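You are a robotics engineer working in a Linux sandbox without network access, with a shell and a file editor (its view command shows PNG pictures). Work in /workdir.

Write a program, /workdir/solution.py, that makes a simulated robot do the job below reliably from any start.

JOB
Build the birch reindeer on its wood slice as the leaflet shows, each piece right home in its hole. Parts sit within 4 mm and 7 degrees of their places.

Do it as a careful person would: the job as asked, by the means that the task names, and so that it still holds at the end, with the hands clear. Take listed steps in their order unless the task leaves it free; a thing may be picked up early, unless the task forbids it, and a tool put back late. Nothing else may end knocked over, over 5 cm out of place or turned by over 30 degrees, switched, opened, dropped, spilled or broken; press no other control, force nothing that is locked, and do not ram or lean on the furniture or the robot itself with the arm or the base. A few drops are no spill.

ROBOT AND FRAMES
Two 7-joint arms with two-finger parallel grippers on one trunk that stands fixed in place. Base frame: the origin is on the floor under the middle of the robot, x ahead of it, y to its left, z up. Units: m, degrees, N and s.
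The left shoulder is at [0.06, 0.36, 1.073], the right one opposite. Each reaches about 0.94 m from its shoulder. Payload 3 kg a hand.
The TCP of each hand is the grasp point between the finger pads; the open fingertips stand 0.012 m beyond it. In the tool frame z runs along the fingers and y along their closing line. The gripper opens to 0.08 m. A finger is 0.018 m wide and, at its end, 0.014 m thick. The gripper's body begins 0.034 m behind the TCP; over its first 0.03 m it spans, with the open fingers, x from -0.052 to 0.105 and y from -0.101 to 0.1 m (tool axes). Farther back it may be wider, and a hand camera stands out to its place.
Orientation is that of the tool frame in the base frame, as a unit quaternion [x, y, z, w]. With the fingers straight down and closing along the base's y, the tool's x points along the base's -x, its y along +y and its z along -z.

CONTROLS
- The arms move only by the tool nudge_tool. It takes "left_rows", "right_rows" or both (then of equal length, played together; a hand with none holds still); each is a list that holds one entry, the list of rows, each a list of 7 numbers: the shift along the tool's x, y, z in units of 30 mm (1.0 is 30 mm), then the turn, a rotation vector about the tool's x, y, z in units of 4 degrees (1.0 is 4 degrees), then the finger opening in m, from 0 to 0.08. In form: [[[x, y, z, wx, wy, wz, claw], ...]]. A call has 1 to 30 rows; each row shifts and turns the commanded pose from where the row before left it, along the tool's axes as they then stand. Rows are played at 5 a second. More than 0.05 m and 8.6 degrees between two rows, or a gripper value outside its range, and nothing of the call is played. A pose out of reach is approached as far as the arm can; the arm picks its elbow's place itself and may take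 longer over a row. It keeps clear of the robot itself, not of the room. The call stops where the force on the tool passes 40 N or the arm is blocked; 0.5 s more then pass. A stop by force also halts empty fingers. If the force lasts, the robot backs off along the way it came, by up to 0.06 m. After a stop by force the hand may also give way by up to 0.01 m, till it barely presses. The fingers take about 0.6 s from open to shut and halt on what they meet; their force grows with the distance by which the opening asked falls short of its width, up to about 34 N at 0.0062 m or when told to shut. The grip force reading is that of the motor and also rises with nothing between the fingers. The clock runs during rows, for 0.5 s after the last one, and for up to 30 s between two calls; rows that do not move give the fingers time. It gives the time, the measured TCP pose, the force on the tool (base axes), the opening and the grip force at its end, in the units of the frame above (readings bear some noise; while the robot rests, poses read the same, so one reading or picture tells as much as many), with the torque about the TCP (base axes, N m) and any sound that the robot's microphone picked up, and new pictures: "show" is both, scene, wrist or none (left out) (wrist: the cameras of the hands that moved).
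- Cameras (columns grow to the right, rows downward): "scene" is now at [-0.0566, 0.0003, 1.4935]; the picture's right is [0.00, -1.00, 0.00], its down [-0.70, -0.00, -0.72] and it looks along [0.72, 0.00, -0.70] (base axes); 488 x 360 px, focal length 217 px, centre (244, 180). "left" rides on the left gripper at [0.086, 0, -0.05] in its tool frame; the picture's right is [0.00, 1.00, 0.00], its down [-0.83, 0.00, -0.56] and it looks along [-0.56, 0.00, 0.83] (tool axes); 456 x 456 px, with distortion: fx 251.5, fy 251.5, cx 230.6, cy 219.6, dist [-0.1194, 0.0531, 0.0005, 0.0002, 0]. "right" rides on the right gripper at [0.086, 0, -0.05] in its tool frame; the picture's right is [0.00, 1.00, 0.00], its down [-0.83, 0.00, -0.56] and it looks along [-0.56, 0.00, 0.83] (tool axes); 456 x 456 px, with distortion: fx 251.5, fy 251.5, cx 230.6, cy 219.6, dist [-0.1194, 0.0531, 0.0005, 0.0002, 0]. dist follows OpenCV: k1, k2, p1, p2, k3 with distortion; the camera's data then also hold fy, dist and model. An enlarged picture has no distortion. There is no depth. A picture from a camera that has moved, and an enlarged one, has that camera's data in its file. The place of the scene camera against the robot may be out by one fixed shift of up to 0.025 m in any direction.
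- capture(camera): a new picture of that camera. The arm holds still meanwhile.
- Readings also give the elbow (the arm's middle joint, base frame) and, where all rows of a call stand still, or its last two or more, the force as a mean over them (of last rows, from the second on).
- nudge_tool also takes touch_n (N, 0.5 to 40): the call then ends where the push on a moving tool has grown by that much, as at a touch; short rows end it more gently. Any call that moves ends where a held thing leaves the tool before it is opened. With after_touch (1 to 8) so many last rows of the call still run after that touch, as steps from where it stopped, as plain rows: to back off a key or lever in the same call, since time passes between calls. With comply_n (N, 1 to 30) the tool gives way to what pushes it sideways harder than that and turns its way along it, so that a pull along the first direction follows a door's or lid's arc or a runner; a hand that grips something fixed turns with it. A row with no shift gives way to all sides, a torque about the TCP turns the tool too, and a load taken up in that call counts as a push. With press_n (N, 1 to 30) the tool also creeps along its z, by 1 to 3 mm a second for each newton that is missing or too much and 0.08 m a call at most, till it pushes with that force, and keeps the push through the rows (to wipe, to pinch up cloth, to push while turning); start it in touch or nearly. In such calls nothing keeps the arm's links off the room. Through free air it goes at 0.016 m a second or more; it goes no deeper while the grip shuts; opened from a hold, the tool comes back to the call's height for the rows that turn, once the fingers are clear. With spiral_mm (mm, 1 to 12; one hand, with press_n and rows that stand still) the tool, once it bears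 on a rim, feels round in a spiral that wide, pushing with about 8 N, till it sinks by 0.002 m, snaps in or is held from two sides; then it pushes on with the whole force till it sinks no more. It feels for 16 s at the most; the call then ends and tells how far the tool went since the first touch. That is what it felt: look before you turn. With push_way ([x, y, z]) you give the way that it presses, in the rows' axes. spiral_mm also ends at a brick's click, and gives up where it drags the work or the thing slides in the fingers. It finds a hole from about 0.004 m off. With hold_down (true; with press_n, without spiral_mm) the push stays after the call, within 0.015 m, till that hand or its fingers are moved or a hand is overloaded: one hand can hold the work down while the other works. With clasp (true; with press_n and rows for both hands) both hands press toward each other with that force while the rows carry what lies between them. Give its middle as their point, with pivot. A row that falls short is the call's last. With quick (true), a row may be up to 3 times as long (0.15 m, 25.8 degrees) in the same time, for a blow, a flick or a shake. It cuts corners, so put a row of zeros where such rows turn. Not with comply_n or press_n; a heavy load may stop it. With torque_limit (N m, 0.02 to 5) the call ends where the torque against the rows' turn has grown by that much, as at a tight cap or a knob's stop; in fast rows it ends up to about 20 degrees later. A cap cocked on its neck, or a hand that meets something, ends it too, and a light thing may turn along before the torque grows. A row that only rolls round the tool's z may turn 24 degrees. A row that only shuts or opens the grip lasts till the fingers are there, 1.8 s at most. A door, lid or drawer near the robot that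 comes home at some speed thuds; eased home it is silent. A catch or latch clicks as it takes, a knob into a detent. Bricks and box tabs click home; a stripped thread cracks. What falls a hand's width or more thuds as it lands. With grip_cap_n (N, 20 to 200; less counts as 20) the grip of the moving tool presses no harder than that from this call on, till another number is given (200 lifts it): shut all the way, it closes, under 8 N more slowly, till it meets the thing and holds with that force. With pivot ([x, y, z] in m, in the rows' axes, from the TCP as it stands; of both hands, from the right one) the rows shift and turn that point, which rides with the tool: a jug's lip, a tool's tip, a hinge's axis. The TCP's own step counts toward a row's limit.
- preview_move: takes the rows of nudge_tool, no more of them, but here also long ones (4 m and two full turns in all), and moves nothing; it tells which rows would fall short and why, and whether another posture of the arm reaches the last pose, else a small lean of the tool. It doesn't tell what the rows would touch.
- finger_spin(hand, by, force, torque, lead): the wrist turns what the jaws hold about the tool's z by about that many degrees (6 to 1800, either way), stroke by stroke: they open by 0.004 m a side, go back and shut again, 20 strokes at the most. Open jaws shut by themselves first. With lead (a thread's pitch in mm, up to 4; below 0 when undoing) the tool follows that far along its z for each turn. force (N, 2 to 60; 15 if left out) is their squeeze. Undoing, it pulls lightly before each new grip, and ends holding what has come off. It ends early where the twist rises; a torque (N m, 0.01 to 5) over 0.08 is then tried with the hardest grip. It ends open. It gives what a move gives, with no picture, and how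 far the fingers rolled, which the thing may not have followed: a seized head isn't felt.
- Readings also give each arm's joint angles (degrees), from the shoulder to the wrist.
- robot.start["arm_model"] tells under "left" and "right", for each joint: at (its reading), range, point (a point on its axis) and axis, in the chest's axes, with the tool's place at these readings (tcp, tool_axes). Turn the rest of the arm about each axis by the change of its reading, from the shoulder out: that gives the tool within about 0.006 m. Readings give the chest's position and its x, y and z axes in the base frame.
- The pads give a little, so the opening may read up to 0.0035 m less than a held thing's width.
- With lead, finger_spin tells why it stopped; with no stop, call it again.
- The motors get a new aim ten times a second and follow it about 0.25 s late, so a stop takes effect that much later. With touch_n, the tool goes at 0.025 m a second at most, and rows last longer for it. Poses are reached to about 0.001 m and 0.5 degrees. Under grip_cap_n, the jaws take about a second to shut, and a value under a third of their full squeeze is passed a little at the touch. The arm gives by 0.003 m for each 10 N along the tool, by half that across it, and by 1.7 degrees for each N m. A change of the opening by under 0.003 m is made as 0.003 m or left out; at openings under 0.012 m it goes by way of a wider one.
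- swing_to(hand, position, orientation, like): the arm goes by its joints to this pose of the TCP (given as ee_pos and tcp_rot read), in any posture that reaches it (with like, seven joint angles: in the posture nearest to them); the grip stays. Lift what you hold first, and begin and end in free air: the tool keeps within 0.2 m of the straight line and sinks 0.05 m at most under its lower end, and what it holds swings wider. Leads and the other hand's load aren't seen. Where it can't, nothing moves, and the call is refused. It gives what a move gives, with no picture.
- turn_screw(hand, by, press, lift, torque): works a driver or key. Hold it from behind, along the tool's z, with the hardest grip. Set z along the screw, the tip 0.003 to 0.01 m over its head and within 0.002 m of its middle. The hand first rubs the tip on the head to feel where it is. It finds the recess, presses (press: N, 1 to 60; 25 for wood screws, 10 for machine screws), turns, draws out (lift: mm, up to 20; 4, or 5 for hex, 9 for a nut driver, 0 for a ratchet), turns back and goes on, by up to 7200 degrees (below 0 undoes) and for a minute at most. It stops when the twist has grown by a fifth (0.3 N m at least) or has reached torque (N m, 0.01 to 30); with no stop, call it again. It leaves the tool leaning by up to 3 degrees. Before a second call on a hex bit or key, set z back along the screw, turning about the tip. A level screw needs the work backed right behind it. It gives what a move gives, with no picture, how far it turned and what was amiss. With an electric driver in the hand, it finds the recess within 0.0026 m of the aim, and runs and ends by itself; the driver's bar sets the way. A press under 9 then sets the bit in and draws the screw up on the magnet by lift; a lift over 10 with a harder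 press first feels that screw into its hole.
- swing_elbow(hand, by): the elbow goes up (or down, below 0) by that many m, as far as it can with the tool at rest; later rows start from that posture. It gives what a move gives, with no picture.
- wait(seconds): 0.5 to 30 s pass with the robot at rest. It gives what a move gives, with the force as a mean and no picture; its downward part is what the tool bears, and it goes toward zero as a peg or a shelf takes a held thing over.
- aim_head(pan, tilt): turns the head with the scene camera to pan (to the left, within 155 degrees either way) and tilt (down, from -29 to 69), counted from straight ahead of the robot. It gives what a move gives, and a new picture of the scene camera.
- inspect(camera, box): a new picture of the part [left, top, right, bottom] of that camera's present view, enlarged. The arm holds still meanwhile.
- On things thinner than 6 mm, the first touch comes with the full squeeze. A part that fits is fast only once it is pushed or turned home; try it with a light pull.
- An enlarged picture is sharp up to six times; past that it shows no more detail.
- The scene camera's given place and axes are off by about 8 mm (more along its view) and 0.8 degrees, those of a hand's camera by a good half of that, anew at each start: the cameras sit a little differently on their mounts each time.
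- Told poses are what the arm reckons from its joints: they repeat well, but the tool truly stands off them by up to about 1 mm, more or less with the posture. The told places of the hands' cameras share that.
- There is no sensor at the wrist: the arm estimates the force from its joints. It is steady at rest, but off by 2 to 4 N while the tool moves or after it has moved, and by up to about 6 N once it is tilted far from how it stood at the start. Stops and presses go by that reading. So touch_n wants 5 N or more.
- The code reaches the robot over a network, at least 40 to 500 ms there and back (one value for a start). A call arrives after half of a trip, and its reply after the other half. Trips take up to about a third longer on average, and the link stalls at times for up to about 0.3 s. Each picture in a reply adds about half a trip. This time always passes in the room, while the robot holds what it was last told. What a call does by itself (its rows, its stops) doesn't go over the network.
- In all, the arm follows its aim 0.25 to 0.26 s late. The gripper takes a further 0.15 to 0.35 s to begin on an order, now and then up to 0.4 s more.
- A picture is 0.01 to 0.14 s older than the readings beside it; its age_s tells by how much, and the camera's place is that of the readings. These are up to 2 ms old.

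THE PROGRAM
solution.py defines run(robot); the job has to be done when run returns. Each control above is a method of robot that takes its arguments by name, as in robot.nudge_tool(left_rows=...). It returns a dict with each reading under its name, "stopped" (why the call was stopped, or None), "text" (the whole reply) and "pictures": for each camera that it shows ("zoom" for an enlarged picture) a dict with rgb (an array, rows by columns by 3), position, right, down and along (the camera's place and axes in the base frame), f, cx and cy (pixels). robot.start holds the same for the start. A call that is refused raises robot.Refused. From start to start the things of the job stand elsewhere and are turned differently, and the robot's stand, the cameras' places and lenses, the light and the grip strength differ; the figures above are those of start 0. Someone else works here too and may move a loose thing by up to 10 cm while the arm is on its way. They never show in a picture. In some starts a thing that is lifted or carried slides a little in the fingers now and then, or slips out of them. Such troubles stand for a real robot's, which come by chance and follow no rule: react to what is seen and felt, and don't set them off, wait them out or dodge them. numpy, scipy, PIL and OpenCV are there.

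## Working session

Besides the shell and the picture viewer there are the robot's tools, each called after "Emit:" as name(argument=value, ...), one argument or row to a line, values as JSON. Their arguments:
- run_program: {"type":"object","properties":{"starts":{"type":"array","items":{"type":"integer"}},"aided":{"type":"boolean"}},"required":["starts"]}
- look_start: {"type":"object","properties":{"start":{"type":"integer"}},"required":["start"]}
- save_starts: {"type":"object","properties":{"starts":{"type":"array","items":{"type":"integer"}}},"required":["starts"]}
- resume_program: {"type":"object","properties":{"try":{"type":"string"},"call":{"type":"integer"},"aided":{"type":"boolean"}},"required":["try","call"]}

Start 0 reads:
t: 0.0
left_ee_pos: [0.6495, 0.2224, 0.9959]
left_tcp_rot: [0.0, 1.0, 0.0, 0.0]
left_ft_force: [0.0, 0.0, 0.0]
left_wrist_torque: [0.0, 0.0, 0.0]
left_width: 0.08
left_grip_force: 0.1
left_joint angles: [8.4, 14.2, 5.1, 111.4, -1.6, 54.5, 14.2]
left_elbow: [0.214, 0.33, 1.3591]
right_ee_pos: [0.5529, -0.2539, 1.0003]
right_tcp_rot: [-0.001, 1.0, 0.0, 0.0]
right_ft_force: [0.0, 0.0, 0.0]
right_wrist_torque: [0.0, 0.0, 0.0]
right_width: 0.08
right_grip_force: 0.1
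right_joint angles: [7.5, -2.4, 4.7, 132.6, 0.2, 49.8, 11.9]
right_elbow: [0.1279, -0.3439, 1.3919]
chest position: [0.0, 0.0, 1.073]
chest axes: [[1.0, 0.0004, 0.0], [-0.0004, 1.0, 0.0], [0.0, 0.0, 1.0]]
head pan, tilt: [0.2, 44.1]
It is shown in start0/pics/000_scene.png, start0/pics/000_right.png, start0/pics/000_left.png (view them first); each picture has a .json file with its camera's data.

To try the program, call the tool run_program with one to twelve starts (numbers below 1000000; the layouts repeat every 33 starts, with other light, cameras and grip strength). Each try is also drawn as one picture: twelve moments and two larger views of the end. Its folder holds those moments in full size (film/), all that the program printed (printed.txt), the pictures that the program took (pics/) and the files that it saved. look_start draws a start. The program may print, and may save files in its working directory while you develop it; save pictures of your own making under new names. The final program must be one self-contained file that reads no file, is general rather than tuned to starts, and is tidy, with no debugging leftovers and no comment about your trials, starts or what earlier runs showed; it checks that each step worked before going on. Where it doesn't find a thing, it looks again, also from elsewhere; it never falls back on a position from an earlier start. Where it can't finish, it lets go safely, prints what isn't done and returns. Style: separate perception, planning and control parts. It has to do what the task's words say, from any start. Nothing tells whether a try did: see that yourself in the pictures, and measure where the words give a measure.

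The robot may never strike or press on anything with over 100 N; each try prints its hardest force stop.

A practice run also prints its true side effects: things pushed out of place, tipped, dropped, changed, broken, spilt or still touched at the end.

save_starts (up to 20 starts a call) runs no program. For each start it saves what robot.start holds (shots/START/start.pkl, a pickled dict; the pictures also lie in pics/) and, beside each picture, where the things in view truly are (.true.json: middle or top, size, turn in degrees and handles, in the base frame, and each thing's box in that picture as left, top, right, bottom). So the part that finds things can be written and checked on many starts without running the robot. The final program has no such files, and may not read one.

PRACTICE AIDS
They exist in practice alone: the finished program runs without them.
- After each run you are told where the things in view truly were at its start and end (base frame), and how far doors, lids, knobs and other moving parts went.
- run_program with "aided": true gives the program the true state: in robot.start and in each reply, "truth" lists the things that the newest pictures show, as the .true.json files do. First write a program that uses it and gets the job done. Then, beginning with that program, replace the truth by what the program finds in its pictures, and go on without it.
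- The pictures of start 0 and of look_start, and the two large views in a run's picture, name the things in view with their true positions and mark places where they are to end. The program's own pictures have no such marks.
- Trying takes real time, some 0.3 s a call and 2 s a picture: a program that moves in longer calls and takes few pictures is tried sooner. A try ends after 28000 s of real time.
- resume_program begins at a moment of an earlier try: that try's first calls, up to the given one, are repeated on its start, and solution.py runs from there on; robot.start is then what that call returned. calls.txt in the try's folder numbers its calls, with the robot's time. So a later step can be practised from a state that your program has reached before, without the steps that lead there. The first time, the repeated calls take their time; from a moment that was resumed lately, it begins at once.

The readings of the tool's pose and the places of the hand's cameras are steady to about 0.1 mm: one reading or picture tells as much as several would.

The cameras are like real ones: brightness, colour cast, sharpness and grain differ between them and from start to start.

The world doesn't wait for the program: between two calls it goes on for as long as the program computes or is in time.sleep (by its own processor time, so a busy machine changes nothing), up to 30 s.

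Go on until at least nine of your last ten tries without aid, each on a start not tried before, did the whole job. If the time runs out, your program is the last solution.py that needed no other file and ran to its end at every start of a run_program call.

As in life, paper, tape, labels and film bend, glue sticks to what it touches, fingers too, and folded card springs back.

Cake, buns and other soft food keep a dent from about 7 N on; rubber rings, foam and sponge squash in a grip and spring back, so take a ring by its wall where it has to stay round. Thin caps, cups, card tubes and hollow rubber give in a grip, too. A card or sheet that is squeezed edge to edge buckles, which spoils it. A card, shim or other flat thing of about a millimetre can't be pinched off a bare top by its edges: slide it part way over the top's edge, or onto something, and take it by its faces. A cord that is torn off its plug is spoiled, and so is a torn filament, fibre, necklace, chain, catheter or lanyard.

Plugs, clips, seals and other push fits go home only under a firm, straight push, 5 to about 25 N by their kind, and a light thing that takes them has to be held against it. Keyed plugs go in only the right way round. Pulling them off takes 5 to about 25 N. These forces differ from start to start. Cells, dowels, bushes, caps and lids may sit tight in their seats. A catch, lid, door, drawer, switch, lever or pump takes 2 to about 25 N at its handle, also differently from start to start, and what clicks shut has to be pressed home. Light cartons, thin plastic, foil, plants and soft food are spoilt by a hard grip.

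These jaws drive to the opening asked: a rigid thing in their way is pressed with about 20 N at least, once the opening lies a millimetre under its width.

```bash
cd /workdir; ls -laR . | head -50; cat start0/pics/*.json; nproc; python3 -c "import cv2, scipy, numpy; print(cv2.__version__, scipy.__version__, numpy.__version__)"
```

```text
.:
total 16
drwxr-xr-x  4 agent agent 4096 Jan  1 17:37 .
drwxr-xr-x 22 root  root  4096 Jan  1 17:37 ..
drwxr-xr-x  2 agent agent 4096 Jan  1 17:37 pics
drwxr-xr-x  3 agent agent 4096 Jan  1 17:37 start0

./pics:
total 8
drwxr-xr-x 2 agent agent 4096 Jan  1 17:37 .
drwxr-xr-x 4 agent agent 4096 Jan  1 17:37 ..

./start0:
total 12
drwxr-xr-x 3 agent agent 4096 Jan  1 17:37 .
drwxr-xr-x 4 agent agent 4096 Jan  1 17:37 ..
drwxr-xr-x 2 agent agent 4096 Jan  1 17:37 pics

./start0/pics:
total 772
drwxr-xr-x 2 agent agent   4096 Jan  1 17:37 .
drwxr-xr-x 3 agent agent   4096 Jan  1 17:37 ..
-rw-r--r-- 1 agent agent    271 Jan  1  1970 000_left.json
-rw-r--r-- 1 agent agent 293943 Jan  1  1970 000_left.png
-rw-r--r-- 1 agent agent    276 Jan  1  1970 000_right.json
-rw-r--r-- 1 agent agent 235614 Jan  1  1970 000_right.png
-rw-r--r-- 1 agent agent    196 Jan  1  1970 000_scene.json
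-rw-r--r-- 1 agent agent 233998 Jan  1  1970 000_scene.png
{"position": [0.5638, 0.223, 1.0466], "right": [0.0013, 1.0, 0.0001], "down": [0.8272, -0.0011, 0.562], "along": [0.562, -0.0006, -0.8272], "f": 251.5, "cx": 230.6, "cy": 219.6, "fy": 251.5, "dist": [-0.1194, 0.0531, 0.0005, 0.0002, 0], "model": "radial", "age_s": 0.034}{"position": [0.4669, -0.2529, 1.0497], "right": [-0.0003, 1.0, -0.0009], "down": [0.8267, 0.0007, 0.5625], "along": [0.5625, -0.0005, -0.8267], "f": 251.5, "cx": 230.6, "cy": 219.6, "fy": 251.5, "dist": [-0.1194, 0.0531, 0.0005, 0.0002, 0], "model": "radial", "age_s": 0.026}{"position": [-0.0566, 0.0003, 1.4935], "right": [0.0036, -1.0, 0.0], "down": [-0.6965, -0.0025, -0.7175], "along": [0.7175, 0.0026, -0.6965], "f": 217.1, "cx": 244.0, "cy": 180.0, "age_s": 0.028}2
4.12.0 1.16.1 2.3.5
```

View /workdir/start0/pics/000_scene.png

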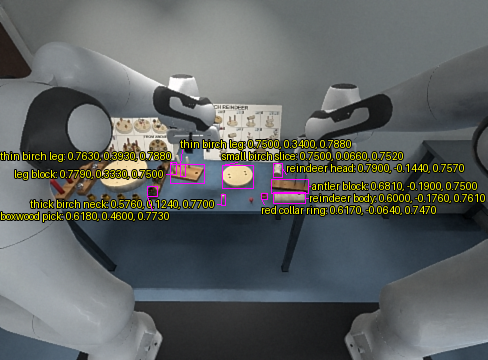

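View /workdir/start0/pics/000_right.png

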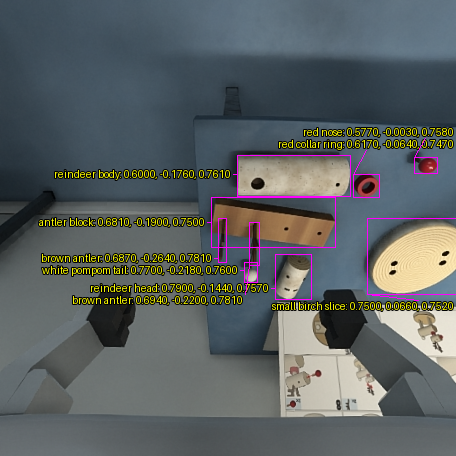

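View /workdir/start0/pics/000_left.png

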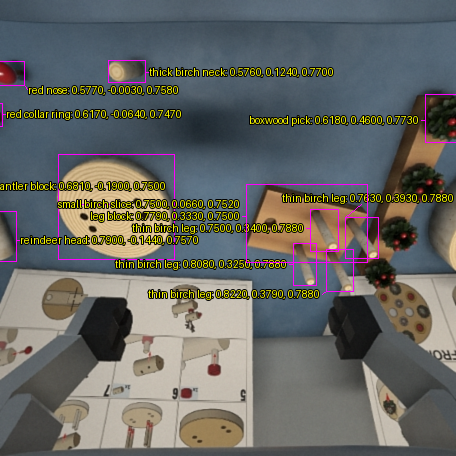

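Emit:
save_starts(
  starts=[0,1,2,3,4,5,6,7,8,9,10,11,12,13,14,15,16,17,18,19],
)

```text
shots/0: start.pkl, pics/000_scene.true.json, pics/000_right.true.json, pics/000_left.true.json
shots/1: start.pkl, pics/000_scene.true.json, pics/000_right.true.json, pics/000_left.true.json
shots/2: start.pkl, pics/000_scene.true.json, pics/000_right.true.json, pics/000_left.true.json
shots/3: start.pkl, pics/000_scene.true.json, pics/000_right.true.json, pics/000_left.true.json
shots/4: start.pkl, pics/000_scene.true.json, pics/000_right.true.json, pics/000_left.true.json
shots/5: start.pkl, pics/000_scene.true.json, pics/000_right.true.json, pics/000_left.true.json
shots/6: start.pkl, pics/000_scene.true.json, pics/000_right.true.json, pics/000_left.true.json
shots/7: start.pkl, pics/000_scene.true.json, pics/000_right.true.json, pics/000_left.true.json
shots/8: start.pkl, pics/000_scene.true.json, pics/000_right.true.json, pics/000_left.true.json
shots/9: start.pkl, pics/000_scene.true.json, pics/000_right.true.json, pics/000_left.true.json
shots/10: start.pkl, pics/000_scene.true.json, pics/000_right.true.json, pics/000_left.true.json
shots/11: start.pkl, pics/000_scene.true.json, pics/000_right.true.json, pics/000_left.true.json
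shots/12: start.pkl, pics/000_scene.true.json, pics/000_right.true.json, pics/000_left.true.json
shots/13: start.pkl, pics/000_scene.true.json, pics/000_right.true.json, pics/000_left.true.json
shots/14: start.pkl, pics/000_scene.true.json, pics/000_right.true.json, pics/000_left.true.json
shots/15: start.pkl, pics/000_scene.true.json, pics/000_right.true.json, pics/000_left.true.json
shots/16: start.pkl, pics/000_scene.true.json, pics/000_right.true.json, pics/000_left.true.json
shots/17: start.pkl, pics/000_scene.true.json, pics/000_right.true.json, pics/000_left.true.json
shots/18: start.pkl, pics/000_scene.true.json, pics/000_right.true.json, pics/000_left.true.json
shots/19: start.pkl, pics/000_scene.true.json, pics/000_right.true.json, pics/000_left.true.json
```

Emit:
look_start(
  start=1,
)

```text
t: 0.0
left_ee_pos: [0.6232, 0.2232, 1.0289]
left_tcp_rot: [0.0, 1.0, -0.002, -0.001]
left_ft_force: [0.0, 0.0, 0.0]
left_wrist_torque: [0.0, 0.0, 0.0]
left_width: 0.0799
left_grip_force: 0.1
left_joint angles: [9.5, 7.8, 4.2, 115.1, -0.4, 57.2, 13.9]
left_elbow: [0.182, 0.3331, 1.3749]
right_ee_pos: [0.5178, -0.2465, 0.9963]
right_tcp_rot: [0.0, 1.0, 0.0, 0.0]
right_ft_force: [0.0, 0.0, 0.0]
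right_wrist_torque: [0.0, 0.0, 0.0]
right_width: 0.0799
right_grip_force: 0.0
right_joint angles: [8.2, -7.3, 5.7, 138.9, 1.0, 48.4, 13.2]
right_elbow: [0.1002, -0.346, 1.397]
chest position: [-0.0001, 0.0, 1.0732]
chest axes: [[1.0, 0.0004, 0.0], [-0.0004, 1.0, 0.0], [0.0, 0.0, 1.0]]
head pan, tilt: [-1.2, 45.3]
pictures: runs/002_start1/pics/000_scene.png, runs/002_start1/pics/000_right.png, runs/002_start1/pics/000_left.png
```

```bash
cd /workdir; ls shots/0 shots/0/pics; for c in scene right left; do echo $c; cat shots/0/pics/000_$c.true.json; echo; done; python3 -c "
import pickle
d=pickle.load(open('shots/0/start.pkl','rb'))
for k,v in d.items():
    if k=='pictures':
        for c,p in v.items(): print(c,{a:(b if a!='rgb' else b.shape) for a,b in p.items()})
    else: print(k,repr(v))
"
```

```text
shots/0:
pics
start.pkl

shots/0/pics:
000_left.json
000_left.png
000_left.true.json
000_right.json
000_right.png
000_right.true.json
000_scene.json
000_scene.png
000_scene.true.json
scene
{"time_s": 0.0, "things": [{"name": "small birch slice", "centre": [0.75, 0.066, 0.752], "size": [0.156, 0.156, 0.024], "yaw": 105.0, "tilt": 0, "foot_top_z": [0.74, 0.764], "box": [222, 165, 253, 188]}, {"name": "thin birch leg", "centre": [0.763, 0.393, 0.788], "size": [0.012, 0.012, 0.085], "yaw": -104.0, "tilt": 0, "foot_top_z": [0.746, 0.831], "box": [170, 162, 176, 174]}, {"name": "thin birch leg", "centre": [0.822, 0.379, 0.788], "size": [0.012, 0.012, 0.085], "yaw": -104.0, "tilt": 0, "foot_top_z": [0.746, 0.831]}, {"name": "thin birch leg", "centre": [0.75, 0.34, 0.788], "size": [0.012, 0.012, 0.085], "yaw": -104.0, "tilt": 0, "foot_top_z": [0.746, 0.831], "box": [180, 164, 185, 176]}, {"name": "thin birch leg", "centre": [0.808, 0.325, 0.788], "size": [0.012, 0.012, 0.085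], "yaw": -104.0, "tilt": 0, "foot_top_z": [0.746, 0.831]}, {"name": "reindeer body", "centre": [0.6, -0.176, 0.761], "size": [0.135, 0.051, 0.043], "yaw": 91.0, "tilt": 0, "foot_top_z": [0.74, 0.783], "box": [273, 192, 305, 203]}, {"name": "thick birch neck", "centre": [0.576, 0.124, 0.77], "size": [0.016, 0.016, 0.06], "yaw": 6.0, "tilt": 0, "foot_top_z": [0.74, 0.8], "box": [221, 194, 225, 205]}, {"name": "red collar ring", "centre": [0.617, -0.064, 0.747], "size": [0.03, 0.03, 0.014], "yaw": 64.0, "tilt": 0, "foot_top_z": [0.74, 0.754], "box": [261, 193, 267, 199]}, {"name": "reindeer head", "centre": [0.79, -0.144, 0.757], "size": [0.072, 0.039, 0.034], "yaw": -11.0, "tilt": 0, "foot_top_z": [0.74, 0.774], "box": [273, 163, 282, 177]}, {"name": "brown antler", "centre": [0.687, -0.264, 0.781], "size": [0.042, 0.004, 0.072], "yaw": -9.0, "tilt": 1, "foot_top_z": [0.744, 0.817]}, {"name": "brown antler", "centre": [0.694, -0.22, 0.781], "size": [0.042, 0.004, 0.072], "yaw": -9.0, "tilt": 1, "foot_top_z": [0.744, 0.817]}, {"name": "red nose", "centre": [0.577, -0.003, 0.758], "size": [0.02, 0.02, 0.036], "yaw": -84.0, "tilt": 0, "foot_top_z": [0.74, 0.777]}, {"name": "white pompom tail", "centre": [0.77, -0.218, 0.76], "size": [0.022, 0.022, 0.041], "yaw": 170.0, "tilt": 0, "foot_top_z": [0.74, 0.781]}, {"name": "antler block", "centre": [0.681, -0.19, 0.75], "size": [0.05, 0.176, 0.02], "yaw": -9.0, "tilt": 0, "foot_top_z": [0.74, 0.76], "box": [271, 179, 308, 193]}, {"name": "leg block", "centre": [0.779, 0.333, 0.75], "size": [0.15, 0.095, 0.02], "yaw": -104.0, "tilt": 0, "foot_top_z": [0.74, 0.76], "box": [170, 164, 204, 183]}, {"name": "boxwood pick", "centre": [0.618, 0.46, 0.773], "size": [0.044, 0.042, 0.055], "yaw": -90.0, "tilt": 0, "foot_top_z": [0.746, 0.801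], "box": [147, 186, 157, 196]}]}
right
{"time_s": 0.0, "things": [{"name": "small birch slice", "centre": [0.75, 0.066, 0.752], "size": [0.156, 0.156, 0.024], "yaw": 105.0, "tilt": 0, "foot_top_z": [0.74, 0.764], "box": [367, 218, 469, 294]}, {"name": "thin birch leg", "centre": [0.763, 0.393, 0.788], "size": [0.012, 0.012, 0.085], "yaw": -104.0, "tilt": 0, "foot_top_z": [0.746, 0.831]}, {"name": "thin birch leg", "centre": [0.822, 0.379, 0.788], "size": [0.012, 0.012, 0.085], "yaw": -104.0, "tilt": 0, "foot_top_z": [0.746, 0.831]}, {"name": "thin birch leg", "centre": [0.75, 0.34, 0.788], "size": [0.012, 0.012, 0.085], "yaw": -104.0, "tilt": 0, "foot_top_z": [0.746, 0.831]}, {"name": "thin birch leg", "centre": [0.808, 0.325, 0.788], "size": [0.012, 0.012, 0.085], "yaw": -104.0, "tilt": 0, "foot_top_z": [0.746, 0.831]}, {"name": "reindeer body", "centre": [0.6, -0.176, 0.761], "size": [0.135, 0.051, 0.043], "yaw": 91.0, "tilt": 0, "foot_top_z": [0.74, 0.783], "box": [237, 155, 350, 196]}, {"name": "thick birch neck", "centre": [0.576, 0.124, 0.77], "size": [0.016, 0.016, 0.06], "yaw": 6.0, "tilt": 0, "foot_top_z": [0.74, 0.8]}, {"name": "red collar ring", "centre": [0.617, -0.064, 0.747], "size": [0.03, 0.03, 0.014], "yaw": 64.0, "tilt": 0, "foot_top_z": [0.74, 0.754], "box": [353, 174, 379, 197]}, {"name": "reindeer head", "centre": [0.79, -0.144, 0.757], "size": [0.072, 0.039, 0.034], "yaw": -11.0, "tilt": 0, "foot_top_z": [0.74, 0.774], "box": [275, 254, 311, 299]}, {"name": "brown antler", "centre": [0.687, -0.264, 0.781], "size": [0.042, 0.004, 0.072], "yaw": -9.0, "tilt": 1, "foot_top_z": [0.744, 0.817], "box": [218, 218, 226, 262]}, {"name": "brown antler", "centre": [0.694, -0.22, 0.781], "size": [0.042, 0.004, 0.072], "yaw": -9.0, "tilt": 1, "foot_top_z": [0.744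, 0.817], "box": [249, 222, 259, 265]}, {"name": "red nose", "centre": [0.577, -0.003, 0.758], "size": [0.02, 0.02, 0.036], "yaw": -84.0, "tilt": 0, "foot_top_z": [0.74, 0.777], "box": [414, 157, 437, 173]}, {"name": "white pompom tail", "centre": [0.77, -0.218, 0.76], "size": [0.022, 0.022, 0.041], "yaw": 170.0, "tilt": 0, "foot_top_z": [0.74, 0.781], "box": [244, 262, 257, 282]}, {"name": "antler block", "centre": [0.681, -0.19, 0.75], "size": [0.05, 0.176, 0.02], "yaw": -9.0, "tilt": 0, "foot_top_z": [0.74, 0.76], "box": [211, 197, 335, 247]}, {"name": "leg block", "centre": [0.779, 0.333, 0.75], "size": [0.15, 0.095, 0.02], "yaw": -104.0, "tilt": 0, "foot_top_z": [0.74, 0.76]}, {"name": "boxwood pick", "centre": [0.618, 0.46, 0.773], "size": [0.044, 0.042, 0.055], "yaw": -90.0, "tilt": 0, "foot_top_z": [0.746, 0.801]}]}
left
{"time_s": 0.0, "things": [{"name": "small birch slice", "centre": [0.75, 0.066, 0.752], "size": [0.156, 0.156, 0.024], "yaw": 105.0, "tilt": 0, "foot_top_z": [0.74, 0.764], "box": [58, 154, 174, 259]}, {"name": "thin birch leg", "centre": [0.763, 0.393, 0.788], "size": [0.012, 0.012, 0.085], "yaw": -104.0, "tilt": 0, "foot_top_z": [0.746, 0.831], "box": [345, 217, 378, 258]}, {"name": "thin birch leg", "centre": [0.822, 0.379, 0.788], "size": [0.012, 0.012, 0.085], "yaw": -104.0, "tilt": 0, "foot_top_z": [0.746, 0.831], "box": [326, 249, 353, 291]}, {"name": "thin birch leg", "centre": [0.75, 0.34, 0.788], "size": [0.012, 0.012, 0.085], "yaw": -104.0, "tilt": 0, "foot_top_z": [0.746, 0.831], "box": [310, 209, 338, 251]}, {"name": "thin birch leg", "centre": [0.808, 0.325, 0.788], "size": [0.012, 0.012, 0.085], "yaw": -104.0, "tilt": 0, "foot_top_z": [0.746, 0.831], "box": [293, 243, 316, 285]}, {"name": "reindeer body", "centre": [0.6, -0.176, 0.761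], "size": [0.135, 0.051, 0.043], "yaw": 91.0, "tilt": 0, "foot_top_z": [0.74, 0.783]}, {"name": "thick birch neck", "centre": [0.576, 0.124, 0.77], "size": [0.016, 0.016, 0.06], "yaw": 6.0, "tilt": 0, "foot_top_z": [0.74, 0.8], "box": [108, 60, 145, 82]}, {"name": "red collar ring", "centre": [0.617, -0.064, 0.747], "size": [0.03, 0.03, 0.014], "yaw": 64.0, "tilt": 0, "foot_top_z": [0.74, 0.754], "box": [-7, 103, 2, 126]}, {"name": "reindeer head", "centre": [0.79, -0.144, 0.757], "size": [0.072, 0.039, 0.034], "yaw": -11.0, "tilt": 0, "foot_top_z": [0.74, 0.774], "box": [-7, 211, 16, 261]}, {"name": "brown antler", "centre": [0.687, -0.264, 0.781], "size": [0.042, 0.004, 0.072], "yaw": -9.0, "tilt": 1, "foot_top_z": [0.744, 0.817]}, {"name": "brown antler", "centre": [0.694, -0.22, 0.781], "size": [0.042, 0.004, 0.072], "yaw": -9.0, "tilt": 1, "foot_top_z": [0.744, 0.817]}, {"name": "red nose", "centre": [0.577, -0.003, 0.758], "size": [0.02, 0.02, 0.036], "yaw": -84.0, "tilt": 0, "foot_top_z": [0.74, 0.777], "box": [-8, 61, 24, 85]}, {"name": "white pompom tail", "centre": [0.77, -0.218, 0.76], "size": [0.022, 0.022, 0.041], "yaw": 170.0, "tilt": 0, "foot_top_z": [0.74, 0.781]}, {"name": "antler block", "centre": [0.681, -0.19, 0.75], "size": [0.05, 0.176, 0.02], "yaw": -9.0, "tilt": 0, "foot_top_z": [0.74, 0.76], "box": [-7, 179, -2, 192]}, {"name": "leg block", "centre": [0.779, 0.333, 0.75], "size": [0.15, 0.095, 0.02], "yaw": -104.0, "tilt": 0, "foot_top_z": [0.74, 0.76], "box": [246, 184, 367, 262]}, {"name": "boxwood pick", "centre": [0.618, 0.46, 0.773], "size": [0.044, 0.042, 0.055], "yaw": -90.0, "tilt": 0, "foot_top_z": [0.746, 0.801], "box": [425, 94, 469, 142]}]}
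stopped None
text 't: 0.0\nleft_ee_pos: [0.6495, 0.2224, 0.9959]\nleft_tcp_rot: [0.0, 1.0, 0.0, 0.0]\nleft_ft_force: [0.0, 0.0, 0.0]\nleft_wrist_torque: [0.0, 0.0, 0.0]\nleft_width: 0.08\nleft_grip_force: 0.1\nleft_joint angles: [8.4, 14.2, 5.1, 111.4, -1.6, 54.5, 14.2]\nleft_elbow: [0.214, 0.33, 1.3591]\nright_ee_pos: [0.5529, -0.2539, 1.0003]\nright_tcp_rot: [-0.001, 1.0, 0.0, 0.0]\nright_ft_force: [0.0, 0.0, 0.0]\nright_wrist_torque: [0.0, 0.0, 0.0]\nright_width: 0.08\nright_grip_force: 0.1\nright_joint angles: [7.5, -2.4, 4.7, 132.6, 0.2, 49.8, 11.9]\nright_elbow: [0.1279, -0.3439, 1.3919]\nchest position: [0.0, 0.0, 1.073]\nchest axes: [[1.0, 0.0004, 0.0], [-0.0004, 1.0, 0.0], [0.0, 0.0, 1.0]]\nhead pan, tilt: [0.2, 44.1]'
t 0.0
left_ee_pos [0.6495, 0.2224, 0.9959]
left_tcp_rot [0.0, 1.0, 0.0, 0.0]
left_ft_force [0.0, 0.0, 0.0]
left_wrist_torque [0.0, 0.0, 0.0]
left_width 0.08
left_grip_force 0.1
left_joint angles [8.4, 14.2, 5.1, 111.4, -1.6, 54.5, 14.2]
left_elbow [0.214, 0.33, 1.3591]
right_ee_pos [0.5529, -0.2539, 1.0003]
right_tcp_rot [-0.001, 1.0, 0.0, 0.0]
right_ft_force [0.0, 0.0, 0.0]
right_wrist_torque [0.0, 0.0, 0.0]
right_width 0.08
right_grip_force 0.1
right_joint angles [7.5, -2.4, 4.7, 132.6, 0.2, 49.8, 11.9]
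right_elbow [0.1279, -0.3439, 1.3919]
chest position [0.0, 0.0, 1.073]
chest axes [[1.0, 0.0004, 0.0], [-0.0004, 1.0, 0.0], [0.0, 0.0, 1.0]]
head pan, tilt [0.2, 44.1]
scene {'position': array([-5.6600e-02,  3.0000e-04,  1.4935e+00]), 'right': array([ 0.0036, -1.    ,  0.    ]), 'down': array([-0.6965, -0.0025, -0.7175]), 'along': array([ 0.7175,  0.0026, -0.6965]), 'f': 217.1, 'cx': 244.0, 'cy': 180.0, 'age_s': 0.028, 'rgb': (360, 488, 3)}
right {'position': array([ 0.4669, -0.2529,  1.0497]), 'right': array([-3.e-04,  1.e+00, -9.e-04]), 'down': array([8.267e-01, 7.000e-04, 5.625e-01]), 'along': array([ 5.625e-01, -5.000e-04, -8.267e-01]), 'f': 251.5, 'cx': 230.6, 'cy': 219.6, 'fy': 251.5, 'dist': array([-0.1194,  0.0531,  0.0005,  0.0002,  0.    ]), 'model': 'radial', 'age_s': 0.026, 'rgb': (456, 456, 3)}
left {'position': array([0.5638, 0.223 , 1.0466]), 'right': array([1.3e-03, 1.0e+00, 1.0e-04]), 'down': array([ 0.8272, -0.0011,  0.562 ]), 'along': array([ 5.620e-01, -6.000e-04, -8.272e-01]), 'f': 251.5, 'cx': 230.6, 'cy': 219.6, 'fy': 251.5, 'dist': array([-0.1194,  0.0531,  0.0005,  0.0002,  0.    ]), 'model': 'radial', 'age_s': 0.034, 'rgb': (456, 456, 3)}
arm_model {'left': {'at': [8.37, 14.22, 5.1, 111.4, -1.58, 54.49, 14.19], 'range': [[-164.0, 164.0], [-99.0, 99.0], [-164.0, 164.0], [6.0, 174.0], [-164.0, 164.0], [-33.0, 179.0], [-209.0, 119.0]], 'point': [[0.06, 0.36, 0.0], [0.06, 0.36, 0.0], [0.1368, 0.3487, 0.3063], [0.2146, 0.3299, 0.2861], [0.5644, 0.2436, 0.1299], [0.5644, 0.2436, 0.1299], [0.6496, 0.222, 0.0228]], 'axis': [[0.0, 0.0, -1.0], [0.1455, 0.9894, 0.0], [-0.2431, 0.0358, -0.9693], [0.2302, 0.9729, -0.0218], [-0.7886, 0.1997, 0.5816], [0.2458, 0.9693, 0.0005], [0.0008, -0.0008, 1.0]], 'slides': [False, False, False, False, False, False, False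], 'tcp': [0.6495, 0.2221, -0.0772], 'tool_axes': [[-1.0, 0.0007, 0.0008], [0.0007, 1.0, 0.0008], [-0.0008, 0.0008, -1.0]]}, 'right': {'at': [7.45, -2.4, 4.66, 132.59, 0.24, 49.8, 11.89], 'range': [[-164.0, 164.0], [-99.0, 99.0], [-164.0, 164.0], [6.0, 174.0], [-164.0, 164.0], [-33.0, 179.0], [-209.0, 119.0]], 'point': [[0.06, -0.36, 0.0], [0.06, -0.36, 0.0], [0.0469, -0.3617, 0.3157], [0.1275, -0.3444, 0.3192], [0.4665, -0.2724, 0.1343], [0.4665, -0.2724, 0.1343], [0.5526, -0.2542, 0.0274]], 'axis': [[0.0, 0.0, 1.0], [-0.1297, 0.9916, 0.0], [-0.0415, -0.0054, 0.9991], [-0.2097, 0.9778, -0.0034], [0.7473, 0.158, -0.6454], [-0.207, 0.9783, -0.0002], [0.0002, -0.0001, -1.0]], 'slides': [False, False, False, False, False, False, False], 'tcp': [0.5526, -0.2542, -0.0726], 'tool_axes': [[-1.0, -0.001, -0.0001], [-0.001, 1.0, -0.0001], [0.0002, -0.0001, -1.0]]}}
```

View /workdir/runs/002_start1/pics/000_scene.png

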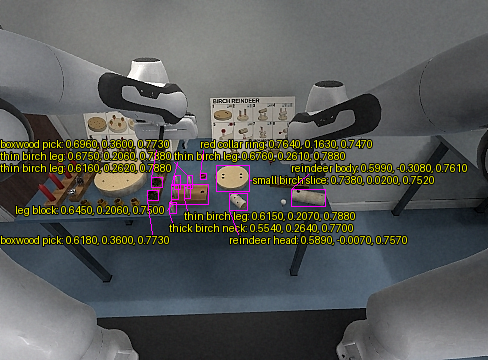

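Emit:
save_starts(
  starts=[20,21,22,23,24,25,26,27,28,29,30,31,32],
)

```text
shots/20: start.pkl, pics/000_scene.true.json, pics/000_right.true.json, pics/000_left.true.json
shots/21: start.pkl, pics/000_scene.true.json, pics/000_right.true.json, pics/000_left.true.json
shots/22: start.pkl, pics/000_scene.true.json, pics/000_right.true.json, pics/000_left.true.json
shots/23: start.pkl, pics/000_scene.true.json, pics/000_right.true.json, pics/000_left.true.json
shots/24: start.pkl, pics/000_scene.true.json, pics/000_right.true.json, pics/000_left.true.json
shots/25: start.pkl, pics/000_scene.true.json, pics/000_right.true.json, pics/000_left.true.json
shots/26: start.pkl, pics/000_scene.true.json, pics/000_right.true.json, pics/000_left.true.json
shots/27: start.pkl, pics/000_scene.true.json, pics/000_right.true.json, pics/000_left.true.json
shots/28: start.pkl, pics/000_scene.true.json, pics/000_right.true.json, pics/000_left.true.json
shots/29: start.pkl, pics/000_scene.true.json, pics/000_right.true.json, pics/000_left.true.json
shots/30: start.pkl, pics/000_scene.true.json, pics/000_right.true.json, pics/000_left.true.json
shots/31: start.pkl, pics/000_scene.true.json, pics/000_right.true.json, pics/000_left.true.json
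shots/32: start.pkl, pics/000_scene.true.json, pics/000_right.true.json, pics/000_left.true.json
```

```bash
cd /workdir; cat > solution.py <<'EOF'
import numpy as np
def run(robot):
    r = robot.inspect(camera="scene", box=[200,90,300,150])
    print(r['text'])
    print({k:v for k,v in r['pictures']['zoom'].items() if k!='rgb'}, r['pictures']['zoom']['rgb'].shape)
    robot.inspect(camera="scene", box=[205,100,255,140])
    robot.inspect(camera="scene", box=[250,100,300,140])
    robot.inspect(camera="scene", box=[205,120,255,160])
    robot.inspect(camera="scene", box=[250,120,300,160])
    robot.inspect(camera="scene", box=[150,140,340,220])
    r=robot.inspect(camera="left", box=[0,228,228,456])
    print(r['text'])
    print({k:v for k,v in r['pictures']['zoom'].items() if k!='rgb'}, r['pictures']['zoom']['rgb'].shape)
    r=robot.inspect(camera="right", box=[228,228,456,456])
EOF
```

```text
(no output)
```

Emit:
run_program(
  starts=[1],
  aided=true,
)

```text
start 1: the program ran to its end; ended at 4 s after 8 calls; force stops 0; side effects: none; picture: runs/004_start1/film.png
truly, at the start (base frame, m): small birch slice middle [0.738, 0.02, 0.752], turned -90.0 degrees; thin birch leg middle [0.616, 0.262, 0.788], turned -91.0 degrees; thin birch leg middle [0.676, 0.261, 0.788], turned -91.0 degrees; thin birch leg middle [0.615, 0.207, 0.788], turned -91.0 degrees; thin birch leg middle [0.675, 0.206, 0.788], turned -91.0 degrees; reindeer body middle [0.599, -0.308, 0.761], turned -106.0 degrees; thick birch neck middle [0.554, 0.264, 0.77], turned -40.0 degrees; red collar ring middle [0.764, 0.163, 0.747], turned 22.0 degrees; reindeer head middle [0.589, -0.007, 0.757], turned 40.0 degrees; brown antler middle [0.703, -0.318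, 0.781], turned -7.0 degrees; brown antler middle [0.709, -0.273, 0.781], turned -7.0 degrees; red nose middle [0.834, -0.174, 0.758], turned -99.0 degrees; white pompom tail middle [0.564, -0.196, 0.76], turned -51.0 degrees; leg block middle [0.645, 0.206, 0.75], turned -91.0 degrees; boxwood pick middle [0.618, 0.36, 0.773], turned -90.0 degrees; boxwood pick middle [0.696, 0.36, 0.773], turned -90.0 degrees
truly, at the end (base frame, m): small birch slice middle [0.738, 0.02, 0.752], turned -90.0 degrees; thin birch leg middle [0.616, 0.262, 0.788], turned -91.0 degrees; thin birch leg middle [0.676, 0.261, 0.788], turned -91.0 degrees; thin birch leg middle [0.615, 0.207, 0.788], turned -91.0 degrees; thin birch leg middle [0.675, 0.206, 0.788], turned -91.0 degrees; reindeer body middle [0.599, -0.308, 0.761], turned -106.0 degrees; thick birch neck middle [0.554, 0.264, 0.77], turned -40.0 degrees; red collar ring middle [0.764, 0.163, 0.747], turned 22.0 degrees; reindeer head middle [0.589, -0.007, 0.757], turned 40.0 degrees; brown antler middle [0.703, -0.318, 0.781], turned -7.0 degrees; brown antler middle [0.709, -0.273, 0.781], turned -7.0 degrees; red nose middle [0.834, -0.174, 0.758], turned -99.0 degrees; white pompom tail middle [0.564, -0.196, 0.76], turned -51.0 degrees; leg block middle [0.645, 0.206, 0.75], turned -91.0 degrees; boxwood pick middle [0.618, 0.36, 0.773], turned -90.0 degrees; boxwood pick middle [0.696, 0.36, 0.773], turned -90.0 degrees
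4.88 times; it has an f, cx and cy of its own
{'position': array([-0.0579, -0.0024,  1.4915]), 'right': array([-0.0215, -0.9998,  0.    ]), 'down': array([-0.71  ,  0.0153, -0.704 ]), 'along': array([ 0.7038, -0.0151, -0.7102]), 'f': 1122.8, 'cx': 214.7, 'cy': 472.8, 'age_s': 0.124} (360, 488, 3)
1.87 times; it has an f, cx and cy of its own
{'position': array([0.5365, 0.2225, 1.0795]), 'right': array([ 0.0011,  1.    , -0.0033]), 'down': array([0.8281, 0.0009, 0.5606]), 'along': array([ 0.5606, -0.0034, -0.8281]), 'f': 469.2, 'cx': 460.7, 'cy': -15.8, 'age_s': 0.12} (456, 456, 3)
```

```bash
cd /workdir; ls -R runs/004_start1; cat runs/004_start1/calls.txt; cat > /workdir/mont.py <<'EOF'
import sys, cv2, numpy as np
# usage: mont.py out cols scale files...
out=sys.argv[1]; cols=int(sys.argv[2]); sc=float(sys.argv[3]); fs=sys.argv[4:]
ims=[cv2.imread(f) for f in fs]
ims=[cv2.resize(i,None,fx=sc,fy=sc,interpolation=cv2.INTER_CUBIC if sc>=1 else cv2.INTER_AREA) for i in ims]
h=max(i.shape[0] for i in ims); w=max(i.shape[1] for i in ims)
rows=(len(ims)+cols-1)//cols
M=np.zeros((rows*h,cols*w,3),np.uint8)
for k,i in enumerate(ims):
    r,c=divmod(k,cols); M[r*h:r*h+i.shape[0],c*w:c*w+i.shape[1]]=i
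    cv2.putText(M,'/'.join(fs[k].split('/')[-3::2])[-30:],(c*w+3,r*h+12),cv2.FONT_HERSHEY_SIMPLEX,0.4,(0,255,255),1)
cv2.imwrite(out,M)
EOF
python3 mont.py pics/m.png 3 1 runs/004_start1/pics/*zoom*.png
```

```text
runs/004_start1:
calls.txt
film
film.png
pics
printed.txt
solution.py

runs/004_start1/film:
00_0s.png
01_0s.png
02_0s.png
03_0s.png
04_0s.png
05_0s.png
06_4s.png
07_4s.png
08_4s.png
09_4s.png
10_4s.png
11_4s.png

runs/004_start1/pics:
000_left.json
000_left.png
000_right.json
000_right.png
000_scene.json
000_scene.png
001_zoom.json
001_zoom.png
002_zoom.json
002_zoom.png
003_zoom.json
003_zoom.png
004_zoom.json
004_zoom.png
005_zoom.json
005_zoom.png
006_zoom.json
006_zoom.png
007_zoom.json
007_zoom.png
008_zoom.json
008_zoom.png
1 0.2 s inspect
2 0.7 s inspect
3 1.1 s inspect
4 1.5 s inspect
5 1.9 s inspect
6 2.3 s inspect
7 2.8 s inspect
8 3.2 s inspect
```

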